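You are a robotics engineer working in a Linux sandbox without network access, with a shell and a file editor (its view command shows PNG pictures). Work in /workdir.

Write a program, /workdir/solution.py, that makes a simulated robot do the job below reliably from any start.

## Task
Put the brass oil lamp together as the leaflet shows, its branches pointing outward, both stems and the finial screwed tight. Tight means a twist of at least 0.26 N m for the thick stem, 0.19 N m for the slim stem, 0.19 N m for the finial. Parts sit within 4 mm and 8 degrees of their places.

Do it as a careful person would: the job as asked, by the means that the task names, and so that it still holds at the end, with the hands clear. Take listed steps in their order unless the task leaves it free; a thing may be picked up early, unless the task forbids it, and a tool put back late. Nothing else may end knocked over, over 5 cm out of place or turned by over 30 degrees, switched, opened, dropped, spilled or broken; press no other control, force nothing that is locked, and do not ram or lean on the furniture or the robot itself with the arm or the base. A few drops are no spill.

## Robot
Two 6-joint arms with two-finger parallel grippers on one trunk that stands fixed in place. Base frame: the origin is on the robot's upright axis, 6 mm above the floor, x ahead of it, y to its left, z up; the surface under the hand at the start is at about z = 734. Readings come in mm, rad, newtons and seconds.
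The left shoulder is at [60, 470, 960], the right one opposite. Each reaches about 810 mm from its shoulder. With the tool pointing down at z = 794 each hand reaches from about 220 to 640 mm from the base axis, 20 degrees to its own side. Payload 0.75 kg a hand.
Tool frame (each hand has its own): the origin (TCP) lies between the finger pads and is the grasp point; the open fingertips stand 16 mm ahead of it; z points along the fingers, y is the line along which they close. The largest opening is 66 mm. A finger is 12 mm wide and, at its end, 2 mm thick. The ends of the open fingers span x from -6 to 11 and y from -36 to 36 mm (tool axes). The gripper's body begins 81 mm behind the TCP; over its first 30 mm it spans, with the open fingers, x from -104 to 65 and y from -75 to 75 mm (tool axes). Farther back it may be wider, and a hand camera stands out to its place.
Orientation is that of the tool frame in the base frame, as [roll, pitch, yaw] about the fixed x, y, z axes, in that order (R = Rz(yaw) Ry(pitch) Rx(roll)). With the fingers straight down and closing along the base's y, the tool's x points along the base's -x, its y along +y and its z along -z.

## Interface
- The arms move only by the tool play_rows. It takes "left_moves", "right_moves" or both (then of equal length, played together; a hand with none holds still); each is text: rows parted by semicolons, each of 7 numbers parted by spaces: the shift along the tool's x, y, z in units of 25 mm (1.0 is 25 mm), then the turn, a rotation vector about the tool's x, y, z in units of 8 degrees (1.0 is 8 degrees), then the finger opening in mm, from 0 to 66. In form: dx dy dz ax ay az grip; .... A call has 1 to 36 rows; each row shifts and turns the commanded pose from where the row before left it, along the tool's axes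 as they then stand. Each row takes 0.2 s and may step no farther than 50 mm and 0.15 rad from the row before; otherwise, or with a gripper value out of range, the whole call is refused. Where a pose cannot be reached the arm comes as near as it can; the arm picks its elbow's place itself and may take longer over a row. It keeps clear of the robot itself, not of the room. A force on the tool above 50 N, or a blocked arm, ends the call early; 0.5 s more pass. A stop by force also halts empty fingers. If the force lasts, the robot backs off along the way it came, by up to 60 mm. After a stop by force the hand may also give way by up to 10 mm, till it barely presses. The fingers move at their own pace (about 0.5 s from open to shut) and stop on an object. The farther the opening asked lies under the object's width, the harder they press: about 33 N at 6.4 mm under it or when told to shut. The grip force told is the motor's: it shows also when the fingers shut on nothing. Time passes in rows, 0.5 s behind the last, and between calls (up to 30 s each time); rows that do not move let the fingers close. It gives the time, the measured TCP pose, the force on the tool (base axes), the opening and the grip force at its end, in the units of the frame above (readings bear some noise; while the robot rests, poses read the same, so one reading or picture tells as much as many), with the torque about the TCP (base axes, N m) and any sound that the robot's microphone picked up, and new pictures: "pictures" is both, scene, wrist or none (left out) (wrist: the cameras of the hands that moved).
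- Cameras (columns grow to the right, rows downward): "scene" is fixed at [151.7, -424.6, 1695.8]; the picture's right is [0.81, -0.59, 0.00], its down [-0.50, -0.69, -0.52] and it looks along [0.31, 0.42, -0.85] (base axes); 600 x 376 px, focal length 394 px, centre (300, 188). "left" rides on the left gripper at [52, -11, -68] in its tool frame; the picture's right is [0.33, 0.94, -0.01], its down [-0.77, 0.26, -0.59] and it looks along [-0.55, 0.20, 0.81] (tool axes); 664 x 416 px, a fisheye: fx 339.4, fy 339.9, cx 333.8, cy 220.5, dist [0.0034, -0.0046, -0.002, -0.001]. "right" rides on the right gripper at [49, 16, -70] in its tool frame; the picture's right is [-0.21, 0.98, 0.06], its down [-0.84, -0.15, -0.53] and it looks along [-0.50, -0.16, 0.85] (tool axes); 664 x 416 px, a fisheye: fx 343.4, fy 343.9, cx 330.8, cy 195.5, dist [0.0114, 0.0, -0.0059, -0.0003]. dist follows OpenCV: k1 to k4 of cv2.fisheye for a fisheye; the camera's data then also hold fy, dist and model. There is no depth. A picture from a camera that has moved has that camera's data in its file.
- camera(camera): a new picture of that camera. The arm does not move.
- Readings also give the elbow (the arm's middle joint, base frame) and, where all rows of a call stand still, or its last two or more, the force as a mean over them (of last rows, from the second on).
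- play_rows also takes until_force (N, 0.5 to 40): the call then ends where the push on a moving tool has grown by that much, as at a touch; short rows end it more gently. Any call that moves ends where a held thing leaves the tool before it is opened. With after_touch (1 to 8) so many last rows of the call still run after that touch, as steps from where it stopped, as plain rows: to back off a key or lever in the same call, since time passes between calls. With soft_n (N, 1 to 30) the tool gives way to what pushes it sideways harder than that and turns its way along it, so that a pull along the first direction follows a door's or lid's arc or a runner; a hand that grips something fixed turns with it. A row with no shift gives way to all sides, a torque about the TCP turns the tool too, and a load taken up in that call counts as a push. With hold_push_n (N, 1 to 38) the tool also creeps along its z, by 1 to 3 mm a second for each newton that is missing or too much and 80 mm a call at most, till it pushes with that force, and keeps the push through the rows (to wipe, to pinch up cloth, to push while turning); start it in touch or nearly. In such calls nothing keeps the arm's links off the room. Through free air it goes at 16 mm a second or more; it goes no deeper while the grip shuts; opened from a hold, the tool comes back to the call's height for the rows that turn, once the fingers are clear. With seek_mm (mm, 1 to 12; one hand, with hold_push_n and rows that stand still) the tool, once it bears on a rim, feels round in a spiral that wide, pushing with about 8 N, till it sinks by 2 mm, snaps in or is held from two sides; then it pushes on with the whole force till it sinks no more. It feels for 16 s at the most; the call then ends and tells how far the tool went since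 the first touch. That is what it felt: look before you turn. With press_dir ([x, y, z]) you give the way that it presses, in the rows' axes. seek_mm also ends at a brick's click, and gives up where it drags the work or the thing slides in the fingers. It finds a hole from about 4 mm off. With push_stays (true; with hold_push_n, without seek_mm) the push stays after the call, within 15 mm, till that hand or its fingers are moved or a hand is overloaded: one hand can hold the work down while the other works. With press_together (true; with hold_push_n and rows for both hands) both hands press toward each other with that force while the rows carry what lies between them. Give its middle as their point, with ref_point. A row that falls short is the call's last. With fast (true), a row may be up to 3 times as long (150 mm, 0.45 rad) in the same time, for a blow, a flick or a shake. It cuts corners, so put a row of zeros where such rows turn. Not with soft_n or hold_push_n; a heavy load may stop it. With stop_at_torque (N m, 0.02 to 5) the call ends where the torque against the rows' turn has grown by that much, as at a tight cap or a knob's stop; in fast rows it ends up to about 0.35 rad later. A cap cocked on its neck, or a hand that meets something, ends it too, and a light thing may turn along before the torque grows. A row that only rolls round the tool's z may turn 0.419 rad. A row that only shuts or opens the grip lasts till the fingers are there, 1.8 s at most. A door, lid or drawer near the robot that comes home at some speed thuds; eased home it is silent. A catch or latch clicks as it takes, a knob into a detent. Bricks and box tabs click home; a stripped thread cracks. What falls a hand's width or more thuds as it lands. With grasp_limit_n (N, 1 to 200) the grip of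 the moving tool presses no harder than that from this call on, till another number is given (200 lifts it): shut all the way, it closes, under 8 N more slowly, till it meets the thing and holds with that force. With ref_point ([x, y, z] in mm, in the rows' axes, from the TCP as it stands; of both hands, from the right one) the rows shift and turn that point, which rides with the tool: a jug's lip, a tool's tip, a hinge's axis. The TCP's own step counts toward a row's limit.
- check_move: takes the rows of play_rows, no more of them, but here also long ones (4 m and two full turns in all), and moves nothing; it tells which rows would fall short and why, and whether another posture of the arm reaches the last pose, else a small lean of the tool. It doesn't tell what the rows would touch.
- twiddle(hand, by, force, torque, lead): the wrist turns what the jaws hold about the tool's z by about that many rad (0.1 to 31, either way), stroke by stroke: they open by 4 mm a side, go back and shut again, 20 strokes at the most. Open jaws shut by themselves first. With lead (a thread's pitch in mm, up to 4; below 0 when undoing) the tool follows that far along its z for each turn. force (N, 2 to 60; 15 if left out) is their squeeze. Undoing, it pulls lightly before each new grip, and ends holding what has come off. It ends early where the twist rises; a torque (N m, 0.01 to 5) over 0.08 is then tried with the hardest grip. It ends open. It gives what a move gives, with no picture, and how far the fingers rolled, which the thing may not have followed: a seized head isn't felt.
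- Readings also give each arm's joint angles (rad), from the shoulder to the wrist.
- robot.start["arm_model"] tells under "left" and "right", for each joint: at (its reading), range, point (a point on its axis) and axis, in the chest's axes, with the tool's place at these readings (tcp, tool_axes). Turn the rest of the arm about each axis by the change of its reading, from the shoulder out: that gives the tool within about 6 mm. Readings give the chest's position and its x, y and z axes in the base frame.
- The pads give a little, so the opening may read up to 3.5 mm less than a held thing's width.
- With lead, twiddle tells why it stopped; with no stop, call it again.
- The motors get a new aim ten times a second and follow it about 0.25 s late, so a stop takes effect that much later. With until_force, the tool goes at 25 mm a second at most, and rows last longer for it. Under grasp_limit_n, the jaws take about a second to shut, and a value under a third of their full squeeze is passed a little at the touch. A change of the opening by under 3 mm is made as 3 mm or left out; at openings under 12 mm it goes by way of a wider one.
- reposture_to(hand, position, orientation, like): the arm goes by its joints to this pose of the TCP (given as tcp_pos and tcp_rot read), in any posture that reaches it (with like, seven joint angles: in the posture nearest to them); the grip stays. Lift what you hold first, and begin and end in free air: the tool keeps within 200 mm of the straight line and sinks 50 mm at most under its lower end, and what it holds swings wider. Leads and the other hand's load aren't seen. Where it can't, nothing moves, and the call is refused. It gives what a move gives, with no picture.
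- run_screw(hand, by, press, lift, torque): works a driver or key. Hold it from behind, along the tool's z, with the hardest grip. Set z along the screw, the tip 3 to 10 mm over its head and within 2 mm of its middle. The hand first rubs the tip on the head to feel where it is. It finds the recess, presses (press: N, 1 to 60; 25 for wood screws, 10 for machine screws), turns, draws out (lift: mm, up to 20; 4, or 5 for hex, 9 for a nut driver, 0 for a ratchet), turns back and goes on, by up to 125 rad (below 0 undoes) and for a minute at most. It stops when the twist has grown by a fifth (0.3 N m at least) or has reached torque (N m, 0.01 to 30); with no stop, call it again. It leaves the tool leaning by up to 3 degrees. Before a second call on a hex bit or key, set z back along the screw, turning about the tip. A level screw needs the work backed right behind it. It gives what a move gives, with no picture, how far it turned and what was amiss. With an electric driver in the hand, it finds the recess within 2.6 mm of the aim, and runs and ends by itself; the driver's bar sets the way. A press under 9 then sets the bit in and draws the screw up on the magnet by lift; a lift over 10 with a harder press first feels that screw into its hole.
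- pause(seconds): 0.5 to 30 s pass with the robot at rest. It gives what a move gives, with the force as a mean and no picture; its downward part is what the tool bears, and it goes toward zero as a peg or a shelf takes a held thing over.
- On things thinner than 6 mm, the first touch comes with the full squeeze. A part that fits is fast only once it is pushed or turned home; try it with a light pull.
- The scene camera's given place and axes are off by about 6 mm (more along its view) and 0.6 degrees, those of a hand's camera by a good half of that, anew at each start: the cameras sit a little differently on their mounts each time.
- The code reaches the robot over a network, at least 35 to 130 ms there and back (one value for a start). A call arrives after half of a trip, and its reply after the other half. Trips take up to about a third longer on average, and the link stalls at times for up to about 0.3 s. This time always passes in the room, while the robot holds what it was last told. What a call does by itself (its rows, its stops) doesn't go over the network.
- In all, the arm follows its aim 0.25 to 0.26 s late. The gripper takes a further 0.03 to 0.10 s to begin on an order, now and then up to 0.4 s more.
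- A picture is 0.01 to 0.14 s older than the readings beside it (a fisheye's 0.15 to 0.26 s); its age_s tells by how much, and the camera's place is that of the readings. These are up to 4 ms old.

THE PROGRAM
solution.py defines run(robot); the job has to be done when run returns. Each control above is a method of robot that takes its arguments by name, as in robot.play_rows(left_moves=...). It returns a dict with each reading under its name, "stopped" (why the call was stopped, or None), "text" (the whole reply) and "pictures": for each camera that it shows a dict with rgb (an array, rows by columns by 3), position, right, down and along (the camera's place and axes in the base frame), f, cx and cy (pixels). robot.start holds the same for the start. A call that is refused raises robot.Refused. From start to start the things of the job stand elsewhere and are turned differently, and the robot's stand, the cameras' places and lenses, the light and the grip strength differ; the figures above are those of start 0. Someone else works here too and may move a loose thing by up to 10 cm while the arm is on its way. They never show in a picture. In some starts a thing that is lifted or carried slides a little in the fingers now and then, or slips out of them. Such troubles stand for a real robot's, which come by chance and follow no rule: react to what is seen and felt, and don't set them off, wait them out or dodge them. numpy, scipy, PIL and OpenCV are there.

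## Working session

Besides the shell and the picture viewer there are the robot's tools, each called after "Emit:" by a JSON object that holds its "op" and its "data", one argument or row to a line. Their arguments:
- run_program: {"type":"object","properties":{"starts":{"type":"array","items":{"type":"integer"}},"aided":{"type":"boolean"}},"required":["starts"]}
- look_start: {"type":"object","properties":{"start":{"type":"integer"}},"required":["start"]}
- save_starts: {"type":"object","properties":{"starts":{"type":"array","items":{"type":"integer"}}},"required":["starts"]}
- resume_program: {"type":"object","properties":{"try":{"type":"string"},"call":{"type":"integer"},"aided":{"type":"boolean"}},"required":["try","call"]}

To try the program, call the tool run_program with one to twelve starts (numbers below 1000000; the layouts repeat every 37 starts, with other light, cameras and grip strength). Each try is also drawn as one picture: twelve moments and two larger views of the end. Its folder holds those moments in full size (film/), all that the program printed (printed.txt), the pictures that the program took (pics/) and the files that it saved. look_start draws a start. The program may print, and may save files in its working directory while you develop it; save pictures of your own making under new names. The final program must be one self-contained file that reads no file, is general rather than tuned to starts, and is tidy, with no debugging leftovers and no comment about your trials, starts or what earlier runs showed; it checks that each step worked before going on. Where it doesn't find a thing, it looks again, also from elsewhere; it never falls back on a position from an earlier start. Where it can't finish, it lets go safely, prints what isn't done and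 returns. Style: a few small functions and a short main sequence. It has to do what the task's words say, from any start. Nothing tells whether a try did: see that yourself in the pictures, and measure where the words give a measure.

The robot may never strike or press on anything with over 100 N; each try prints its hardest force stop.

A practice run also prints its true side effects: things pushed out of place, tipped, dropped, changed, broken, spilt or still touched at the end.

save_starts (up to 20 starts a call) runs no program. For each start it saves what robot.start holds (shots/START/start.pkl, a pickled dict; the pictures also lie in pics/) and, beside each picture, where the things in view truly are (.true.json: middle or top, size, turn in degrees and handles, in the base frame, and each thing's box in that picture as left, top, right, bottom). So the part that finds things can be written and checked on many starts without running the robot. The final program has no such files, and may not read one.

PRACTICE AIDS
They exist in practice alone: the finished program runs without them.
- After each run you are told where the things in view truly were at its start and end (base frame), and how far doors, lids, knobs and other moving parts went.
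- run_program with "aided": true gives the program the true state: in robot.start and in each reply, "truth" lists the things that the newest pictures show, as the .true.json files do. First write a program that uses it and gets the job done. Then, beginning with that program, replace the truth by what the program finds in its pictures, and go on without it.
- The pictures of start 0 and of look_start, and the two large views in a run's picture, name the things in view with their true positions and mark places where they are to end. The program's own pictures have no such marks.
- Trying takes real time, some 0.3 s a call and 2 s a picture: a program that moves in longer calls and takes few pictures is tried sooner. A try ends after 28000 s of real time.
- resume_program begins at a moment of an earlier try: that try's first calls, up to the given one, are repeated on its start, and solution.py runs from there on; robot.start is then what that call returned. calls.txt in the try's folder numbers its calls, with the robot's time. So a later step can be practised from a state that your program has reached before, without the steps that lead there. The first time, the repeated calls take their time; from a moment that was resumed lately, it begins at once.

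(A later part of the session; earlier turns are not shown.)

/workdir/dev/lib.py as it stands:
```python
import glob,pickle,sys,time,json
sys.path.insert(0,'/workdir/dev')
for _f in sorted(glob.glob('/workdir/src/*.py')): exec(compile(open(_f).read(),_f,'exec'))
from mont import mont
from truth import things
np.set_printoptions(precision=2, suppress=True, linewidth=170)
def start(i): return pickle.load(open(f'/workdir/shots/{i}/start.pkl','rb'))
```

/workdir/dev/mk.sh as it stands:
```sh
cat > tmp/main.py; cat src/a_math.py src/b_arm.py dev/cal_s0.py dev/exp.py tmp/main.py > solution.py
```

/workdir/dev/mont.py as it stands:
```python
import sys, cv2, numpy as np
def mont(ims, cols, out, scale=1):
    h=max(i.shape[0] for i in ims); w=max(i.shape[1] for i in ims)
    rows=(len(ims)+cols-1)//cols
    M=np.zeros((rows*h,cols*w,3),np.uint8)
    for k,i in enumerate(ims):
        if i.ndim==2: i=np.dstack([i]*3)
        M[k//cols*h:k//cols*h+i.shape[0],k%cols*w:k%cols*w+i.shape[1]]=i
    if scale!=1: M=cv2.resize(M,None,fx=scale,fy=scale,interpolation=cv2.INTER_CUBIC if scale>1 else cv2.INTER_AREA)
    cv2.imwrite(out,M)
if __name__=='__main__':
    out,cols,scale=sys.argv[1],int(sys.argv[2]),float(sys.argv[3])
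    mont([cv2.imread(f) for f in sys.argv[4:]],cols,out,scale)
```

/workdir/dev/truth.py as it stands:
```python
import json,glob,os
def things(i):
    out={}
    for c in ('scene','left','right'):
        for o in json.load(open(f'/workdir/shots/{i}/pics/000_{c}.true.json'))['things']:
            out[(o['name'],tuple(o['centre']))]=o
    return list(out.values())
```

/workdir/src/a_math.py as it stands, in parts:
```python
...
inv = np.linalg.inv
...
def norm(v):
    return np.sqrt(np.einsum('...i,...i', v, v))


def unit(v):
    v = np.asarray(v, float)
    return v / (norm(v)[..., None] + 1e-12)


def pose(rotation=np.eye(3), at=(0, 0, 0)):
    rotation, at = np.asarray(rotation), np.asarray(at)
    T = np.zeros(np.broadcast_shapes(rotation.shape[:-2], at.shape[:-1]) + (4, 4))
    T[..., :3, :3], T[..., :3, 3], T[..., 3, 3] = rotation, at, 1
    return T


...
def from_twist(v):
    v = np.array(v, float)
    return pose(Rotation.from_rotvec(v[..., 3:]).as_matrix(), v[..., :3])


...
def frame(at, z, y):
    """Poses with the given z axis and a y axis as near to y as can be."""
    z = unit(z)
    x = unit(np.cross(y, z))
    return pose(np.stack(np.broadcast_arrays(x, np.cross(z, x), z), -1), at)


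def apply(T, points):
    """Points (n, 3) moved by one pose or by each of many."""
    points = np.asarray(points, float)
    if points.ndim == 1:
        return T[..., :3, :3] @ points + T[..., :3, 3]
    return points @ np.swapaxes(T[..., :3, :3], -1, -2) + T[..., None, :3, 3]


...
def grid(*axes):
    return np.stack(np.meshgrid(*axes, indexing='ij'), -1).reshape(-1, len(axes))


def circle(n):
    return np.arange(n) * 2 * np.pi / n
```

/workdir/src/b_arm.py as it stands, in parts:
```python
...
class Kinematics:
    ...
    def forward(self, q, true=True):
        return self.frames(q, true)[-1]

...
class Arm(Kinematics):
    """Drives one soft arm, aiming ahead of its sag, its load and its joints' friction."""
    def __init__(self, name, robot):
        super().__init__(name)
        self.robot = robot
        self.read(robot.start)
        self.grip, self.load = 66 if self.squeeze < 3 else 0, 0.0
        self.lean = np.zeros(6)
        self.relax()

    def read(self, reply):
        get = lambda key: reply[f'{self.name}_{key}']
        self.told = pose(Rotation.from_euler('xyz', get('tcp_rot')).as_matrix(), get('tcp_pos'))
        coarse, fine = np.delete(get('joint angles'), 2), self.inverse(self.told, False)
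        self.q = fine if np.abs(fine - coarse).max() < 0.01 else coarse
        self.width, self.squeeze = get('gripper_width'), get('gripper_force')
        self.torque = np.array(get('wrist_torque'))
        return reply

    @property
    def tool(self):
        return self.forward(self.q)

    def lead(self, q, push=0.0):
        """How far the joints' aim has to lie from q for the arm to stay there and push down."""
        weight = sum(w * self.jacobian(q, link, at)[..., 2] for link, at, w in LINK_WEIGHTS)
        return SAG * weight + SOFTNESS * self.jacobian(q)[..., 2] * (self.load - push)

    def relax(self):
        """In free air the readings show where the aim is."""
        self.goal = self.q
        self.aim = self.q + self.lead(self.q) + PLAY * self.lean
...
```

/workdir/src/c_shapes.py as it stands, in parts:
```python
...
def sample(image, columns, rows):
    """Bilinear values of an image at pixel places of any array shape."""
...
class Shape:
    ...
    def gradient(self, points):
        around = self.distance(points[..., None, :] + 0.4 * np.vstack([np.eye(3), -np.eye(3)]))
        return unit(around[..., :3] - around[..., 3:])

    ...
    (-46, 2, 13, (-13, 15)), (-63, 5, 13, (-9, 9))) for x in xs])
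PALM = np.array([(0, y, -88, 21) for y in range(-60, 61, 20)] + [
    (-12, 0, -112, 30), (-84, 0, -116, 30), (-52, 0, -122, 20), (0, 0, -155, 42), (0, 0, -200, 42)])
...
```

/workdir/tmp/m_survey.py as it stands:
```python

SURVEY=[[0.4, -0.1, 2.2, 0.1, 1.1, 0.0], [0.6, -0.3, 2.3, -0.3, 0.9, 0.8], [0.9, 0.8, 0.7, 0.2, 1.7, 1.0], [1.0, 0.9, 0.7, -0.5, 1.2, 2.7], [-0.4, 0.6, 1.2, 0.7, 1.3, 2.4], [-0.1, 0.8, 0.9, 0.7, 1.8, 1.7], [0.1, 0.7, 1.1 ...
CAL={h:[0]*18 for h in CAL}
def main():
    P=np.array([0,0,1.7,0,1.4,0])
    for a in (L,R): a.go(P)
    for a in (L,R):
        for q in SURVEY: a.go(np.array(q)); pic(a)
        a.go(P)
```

```bash
cd /workdir
cat > src/d_view.py <<'E'
# ---------------------------------------------------------------- pictures


def camera_pose(picture):
    return frame(picture['position'], picture['along'], picture['down'])


class Lens:
    """A hand camera's fisheye, and the colours that it gives to the table and the boards."""

    def __init__(self, picture):
        self.focal = np.array([picture['f'], picture['fy']])
        self.centre = np.array([picture['cx'], picture['cy']]) - 0.5
        self.distortion = np.r_[picture['dist'][::-1], 1]
        self.size = np.array(picture['rgb'].shape[1::-1])
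        self.table_limit = self.brass_limit = None

    def project(self, points):
        off = np.hypot(points[..., 0], points[..., 1]) + 1e-9
        angle = np.minimum(np.arctan2(off, points[..., 2]), 1.5)
        bent = angle * np.polyval(self.distortion, angle ** 2)
        return points[..., :2] * (bent / off)[..., None] * self.focal + self.centre

    def rays(self, pixels):
        flat = (pixels - self.centre) / self.focal
        angle = bent = norm(flat)[..., None]
        for _ in range(4):
            angle = bent / np.polyval(self.distortion, angle ** 2)
        return np.concatenate([unit(flat) * np.sin(angle), np.cos(angle)], -1)

    def shade(self, mask, balls, rim):
        """Clears a mask where balls, given in the camera's frame, stand in the way."""
        radii = self.focal[0] * 1.15 * np.arcsin(np.minimum(balls[:, 3] / norm(balls[:, :3]), 1)) + rim
        for (u, v), radius in zip(self.project(balls[:, :3]), radii):
            cv2.circle(mask, (int(u), int(v)), int(radius), 0, -1)

    def opening(self, mount, width):
        """The mask of what the camera sees past its own fingers."""
        mask = np.zeros(self.size[::-1], np.uint8)
        cv2.circle(mask, tuple(self.centre.astype(int).tolist()), int(self.focal[0] * 0.98), 1, -1)
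        for side in -1, 1:
            corners = np.array([(x, side * (width / 2 + y), z) for xs, ys, z in FINGER_SECTIONS for x in xs for y in ys])
            for a, b in zip(corners.reshape(-1, 4, 3), corners.reshape(-1, 4, 3)[1:]):
                rings = self.project(apply(inv(mount), np.linspace(a, b, 7))).astype(np.int32)
                for k in range(6):
                    cv2.fillConvexPoly(mask, cv2.convexHull(rings[k:k + 2].reshape(-1, 2)), 0)
        return cv2.erode(mask, np.ones((11, 11), np.uint8), borderValue=0)

    def learn_colours(self, views):
        seen = []
        for view in views:
            pixels = view.project(grid(np.arange(340, 680, 6), np.arange(-540, 540, 6), [740]))
            seen.append(np.stack([at(image, pixels) for image in (view.red, view.yellow)], 1)[at(view.open, pixels) > 0])
        seen = np.vstack(seen)
        seen = seen[seen[:, 1] < 0.36]
        wooden = seen[:, 0] > np.percentile(seen[:, 0], [10, 90]).mean()
        table, wood = np.median(seen[~wooden], 0), np.median(seen[wooden], 0)
        self.table_limit = 0.72 * table[0] + 0.28 * wood[0]
        self.wood_limit = 0.25 * table[0] + 0.75 * wood[0]
        self.brass_limit = max(table[1], wood[1]) + 0.14


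def at(image, pixels):
    return sample(image, pixels[..., 0], pixels[..., 1])


class View:
    """A hand camera's picture with the arm's state when it was taken."""

    def __init__(self, arm, picture):
        self.arm, self.lens, self.q = arm, arm.lens, arm.q
        self.mount = inv(arm.told) @ camera_pose(picture)
        self.nudge = np.zeros(6)
        self.place()
        self.rgb = cv2.GaussianBlur(picture['rgb'], (0, 0), 0.8)
        r, g, b = cv2.split(self.rgb.astype(np.float32))
        self.red, self.yellow = (r - g) / (r + g + 8), (g - b) / (g + b + 8)
        self.open = self.lens.opening(self.mount @ from_twist(arm.errors[6:12]), arm.width)

    def place(self):
        self.pose = self.arm.forward(self.q) @ self.mount @ from_twist(self.arm.errors[6:12] + self.nudge)
        self.eye = self.pose[:3, 3]

    def project(self, points):
        return self.lens.project(apply(inv(self.pose), points))

    def rays(self, pixels):
        return self.lens.rays(pixels) @ self.pose[:3, :3].T

    def classify(self):
        """Marks each pixel as brass (1), something else (-1) or hidden (0), and finds the brass's outline."""
        r, g, b = cv2.split(self.rgb.astype(np.float32))
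        glare = (r > 245) & (g > 235)
        brass = (self.yellow > self.lens.brass_limit) | glare
        brass = cv2.medianBlur(brass.astype(np.uint8), 3)
        self.marks = (self.open * np.where(brass, 1, -1.0 * (r + g > 50))).astype(np.float32)
        self.table = self.open * (self.red < self.lens.table_limit) * (1 - brass) * (g > 40)
        pixels, normals = self.outline(brass, np.where(glare, 100, g - b - (self.lens.brass_limit - 0.14) * (g + b)))
        sure = at(self.marks, pixels + 3 * normals) < -0.5
        self.edge = self.lens.rays(pixels[sure])
        self.edge_normals = unit(self.lens.rays((pixels + normals)[sure]) - self.edge)

    def outline(self, mask, feature):
        """Points where a feature drops at the rim of a mask, and the outward directions there."""
        rims = [c[:, 0] for c in cv2.findContours(mask, cv2.RETR_LIST, cv2.CHAIN_APPROX_NONE)[0] if len(c) > 24]
        pixels = np.vstack(rims + [np.zeros((0, 2))])
        down, right = np.gradient(cv2.GaussianBlur(mask.astype(np.float32), (0, 0), 2))
        normals = -unit(np.stack([at(right, pixels), at(down, pixels)], 1))
        steps = np.arange(-3, 3.6, 0.5)
        profile = at(feature.astype(np.float32), pixels[:, None] + steps[:, None] * normals[:, None])
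        drop = profile[:, :-2] - profile[:, 2:]
        drop = np.maximum(drop - 0.5 * drop.max(1, keepdims=True), 0)
        pixels = pixels + (drop @ steps[1:-1] / (drop.sum(1) + 1e-9))[:, None] * normals
        seen = at(self.open, pixels) > 0
        return pixels[seen], normals[seen]
E
python3 - <<'E'
s=open('src/c_shapes.py').read()
s=s.replace("PALM = np","FINGER_SECTIONS = (((-3, 8), (0, 2), 16), ((-25, 27), (2, 27), -44), ((-25, 27), (3, 27), -56), ((-19, 19), (6, 27), -75))\nPALM = np")
open('src/c_shapes.py','w').write(s)
s=open('src/b_arm.py').read()
s=s.replace("        self.read(robot.start)\n","        self.read(robot.start)\n        picture = robot.start['pictures'][name]\n        self.lens, self.told_mount = Lens(picture), inv(self.told) @ camera_pose(picture)\n")
s=s.replace("    def lead(self, q","    @property\n    def mount(self):\n        return self.told_mount @ from_twist(self.errors[6:12])\n\n    def lead(self, q")
open('src/b_arm.py','w').write(s)
E
cat >> dev/lib.py <<'E'
class Stub:
    def __init__(s,st): s.start=st
def load(run,i):
    arms={h:Arm(h,Stub(start(i))) for h in('left','right')}; V=[]
    for v in pickle.load(open(f'/workdir/runs/{run:03d}_start{i}/views.pkl','rb')):
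        a=arms[v['h']]; a.read(v['last']); V.append(View(a,v['c'])); V[-1].raw=v
    return arms,V
def overlay(v):
    im=v.rgb[...,::-1].copy(); im[v.open==0]=im[v.open==0]//2+np.uint8([60,0,30]); im[(v.marks==0)&(v.open>0)]=(120,0,0)
    for u in v.lens.project(v.edge).round().astype(int): im[u[1],u[0]]=(255,255,0)
    return im
E
python3 - <<'E'
import sys; sys.path.insert(0,'dev')
from lib import *
ims=[]
for i,ks in ((0,(0,14)),(1,(11,20)),(4,(12,26))):
    arms,V=load(20,i)
    for a in arms.values(): a.lens.learn_colours([v for v in V if v.arm is a]); print(i,a.lens.table_limit,a.lens.brass_limit,a.lens.focal)
    for k in ks: V[k].classify(); ims.append(overlay(V[k]))
mont(ims,2,'tmp/m.png',1.2)
E
```

```text
0 -0.057000123 0.32670856 [339.4 339.9]
0 -0.035634104 0.30831683 [343.4 343.9]
1 -0.012299888 0.3082354 [317.9 318.3]
1 -0.03194307 0.3172008 [301.8 302.2]
4 -0.09422217 0.2953655 [321.6 322.1]
4 -0.047056604 0.24148373 [321.2 321.7]
```

View /workdir/tmp/m.png

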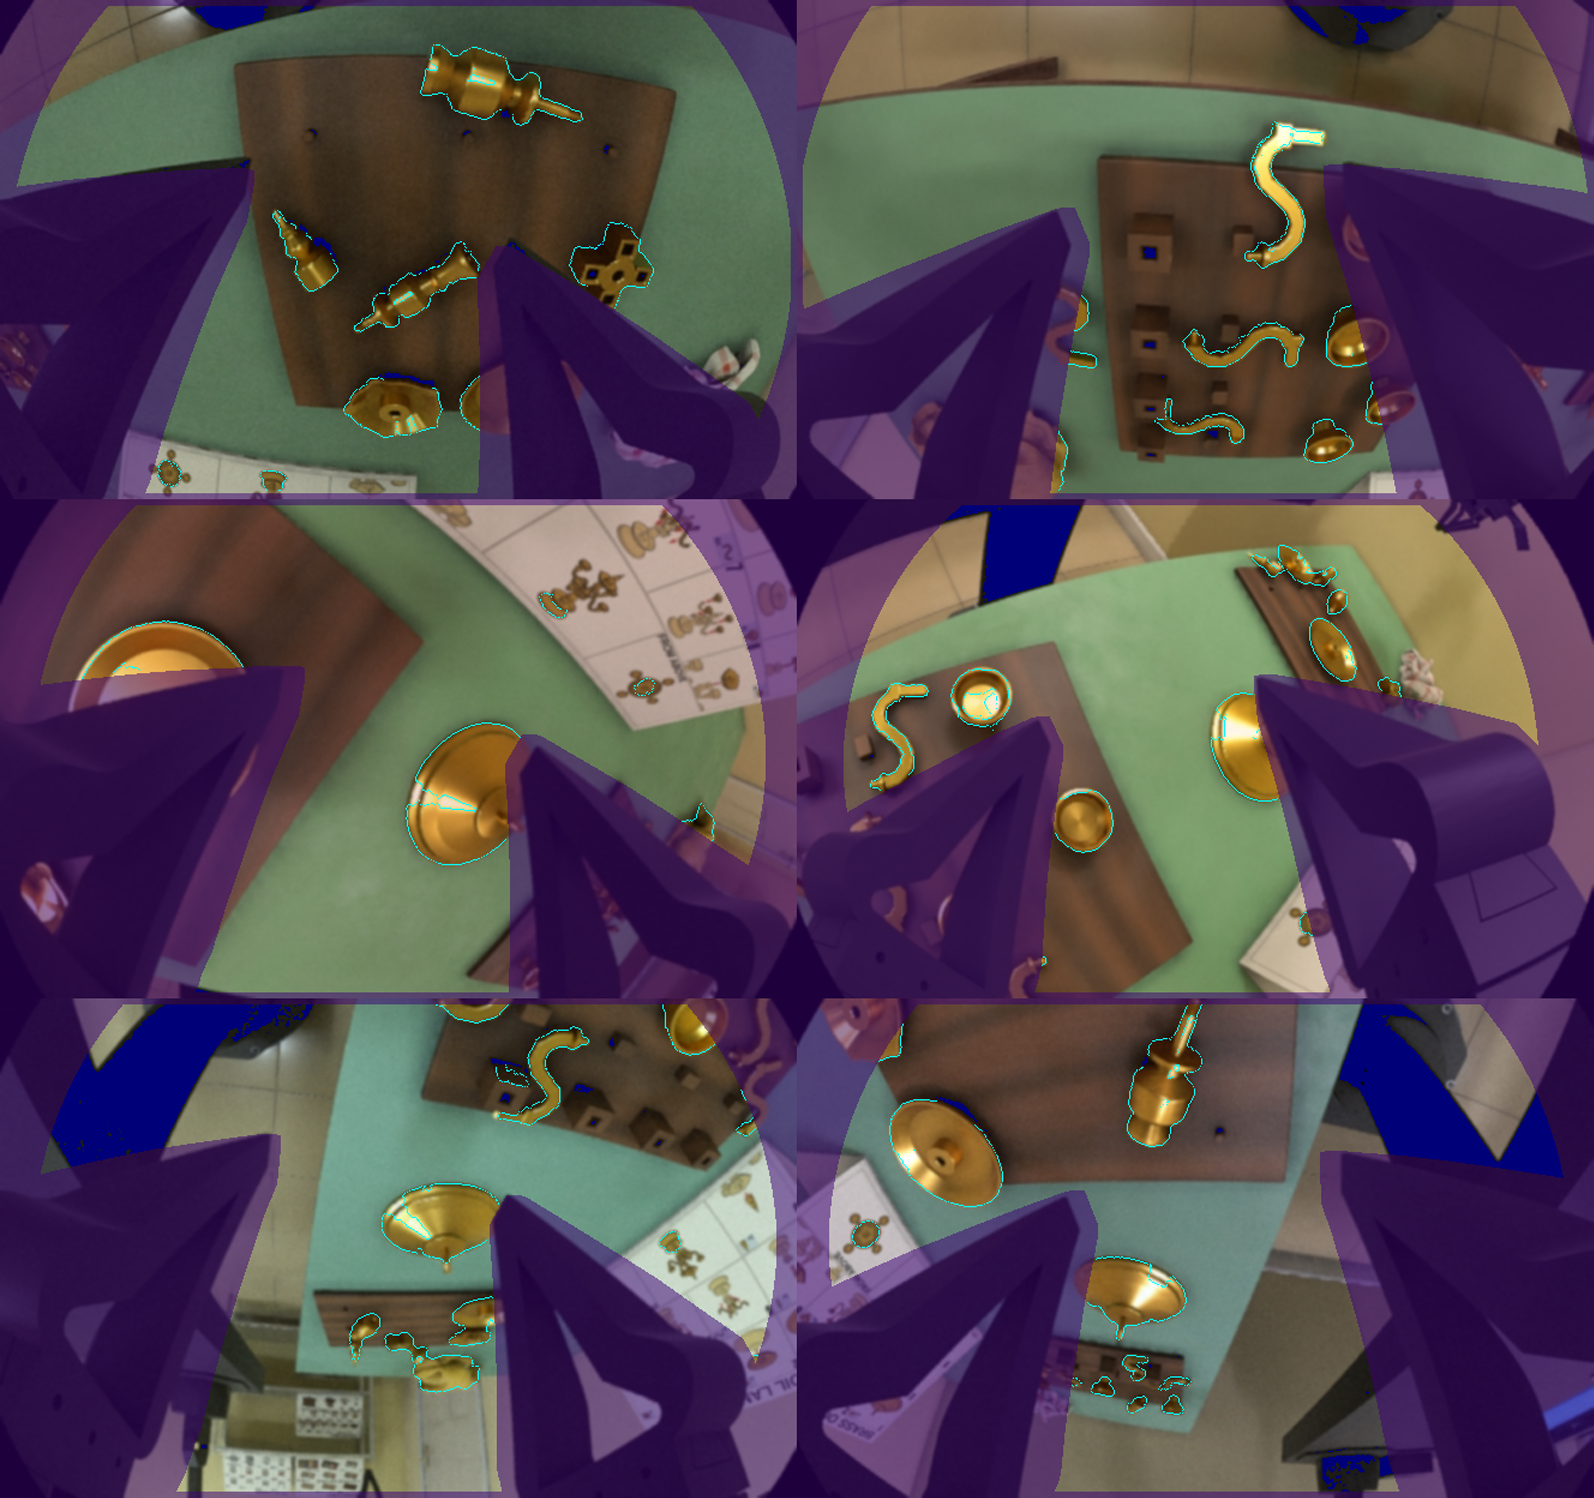

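```bash
cd /workdir && ls src dev tmp runs && cat src/a_math.py
```

```text
dev:
base0.py
base1.py
base2.py
base3.py
cal0.py
cal1.py
cal2.py
cal_s0.py
exp.py
geo.py
kin.py
lib.py
mk.sh
mont.py
pick_survey.py
plot.py
rect.py
truth.py
views0.py
vw.py

runs:
002_start1
004_start0
005_start0
006_start0
007_start0
008_start0
009_start0
010_start0
011_start0
012_start0
013_start0
014_start0
015_start0
016_start0
017_start0
018_start0
019_start0
020_start0
020_start1
020_start12
020_start4
020_start5
020_start9

src:
a_math.py
b_arm.py
c_shapes.py
d_view.py

tmp:
A2.pkl
A5.pkl
A6.pkl
C.pkl
V.pkl
V2.pkl
a.py
m.png
m2.png
m3.png
m_survey.py
main.py
main2.py
survey.pkl
import cv2
import numpy as np
from scipy import ndimage
from scipy.spatial.transform import Rotation

# ---------------------------------------------------------------- geometry (mm, rad)

X, Y, Z = np.eye(3)
inv = np.linalg.inv


class Trouble(Exception):
    """A step did not go as planned."""


def norm(v):
    return np.sqrt(np.einsum('...i,...i', v, v))


def unit(v):
    v = np.asarray(v, float)
    return v / (norm(v)[..., None] + 1e-12)


def pose(rotation=np.eye(3), at=(0, 0, 0)):
    rotation, at = np.asarray(rotation), np.asarray(at)
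    T = np.zeros(np.broadcast_shapes(rotation.shape[:-2], at.shape[:-1]) + (4, 4))
    T[..., :3, :3], T[..., :3, 3], T[..., 3, 3] = rotation, at, 1
    return T


def shift(by):
    return pose(at=by)


def turn(axis, angle):
    """Poses turned about the coordinate axis 0, 1 or 2."""
    T = pose(at=np.zeros(np.shape(angle) + (3,)))
    i, j = (axis + 1) % 3, (axis + 2) % 3
    T[..., i, i] = T[..., j, j] = np.cos(angle)
    T[..., j, i], T[..., i, j] = np.sin(angle), -np.sin(angle)
    return T


def from_twist(v):
    v = np.array(v, float)
    return pose(Rotation.from_rotvec(v[..., 3:]).as_matrix(), v[..., :3])


def to_twist(T):
    return np.concatenate([T[..., :3, 3], Rotation.from_matrix(T[..., :3, :3]).as_rotvec()], -1)


def frame(at, z, y):
    """Poses with the given z axis and a y axis as near to y as can be."""
    z = unit(z)
    x = unit(np.cross(y, z))
    return pose(np.stack(np.broadcast_arrays(x, np.cross(z, x), z), -1), at)


def apply(T, points):
    """Points (n, 3) moved by one pose or by each of many."""
    points = np.asarray(points, float)
    if points.ndim == 1:
        return T[..., :3, :3] @ points + T[..., :3, 3]
    return points @ np.swapaxes(T[..., :3, :3], -1, -2) + T[..., None, :3, 3]


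def between(A, B, step):
    """Poses on the straight way from A (left out) to B."""
    v = to_twist(inv(A) @ B)
    n = int(np.ceil(max(norm(v[:3]) / step, norm(v[3:]) / 0.09, 1e-6)))
    return A @ from_twist(np.arange(1, n + 1)[:, None] / n * v)


def grid(*axes):
    return np.stack(np.meshgrid(*axes, indexing='ij'), -1).reshape(-1, len(axes))


def circle(n):
    return np.arange(n) * 2 * np.pi / n
```

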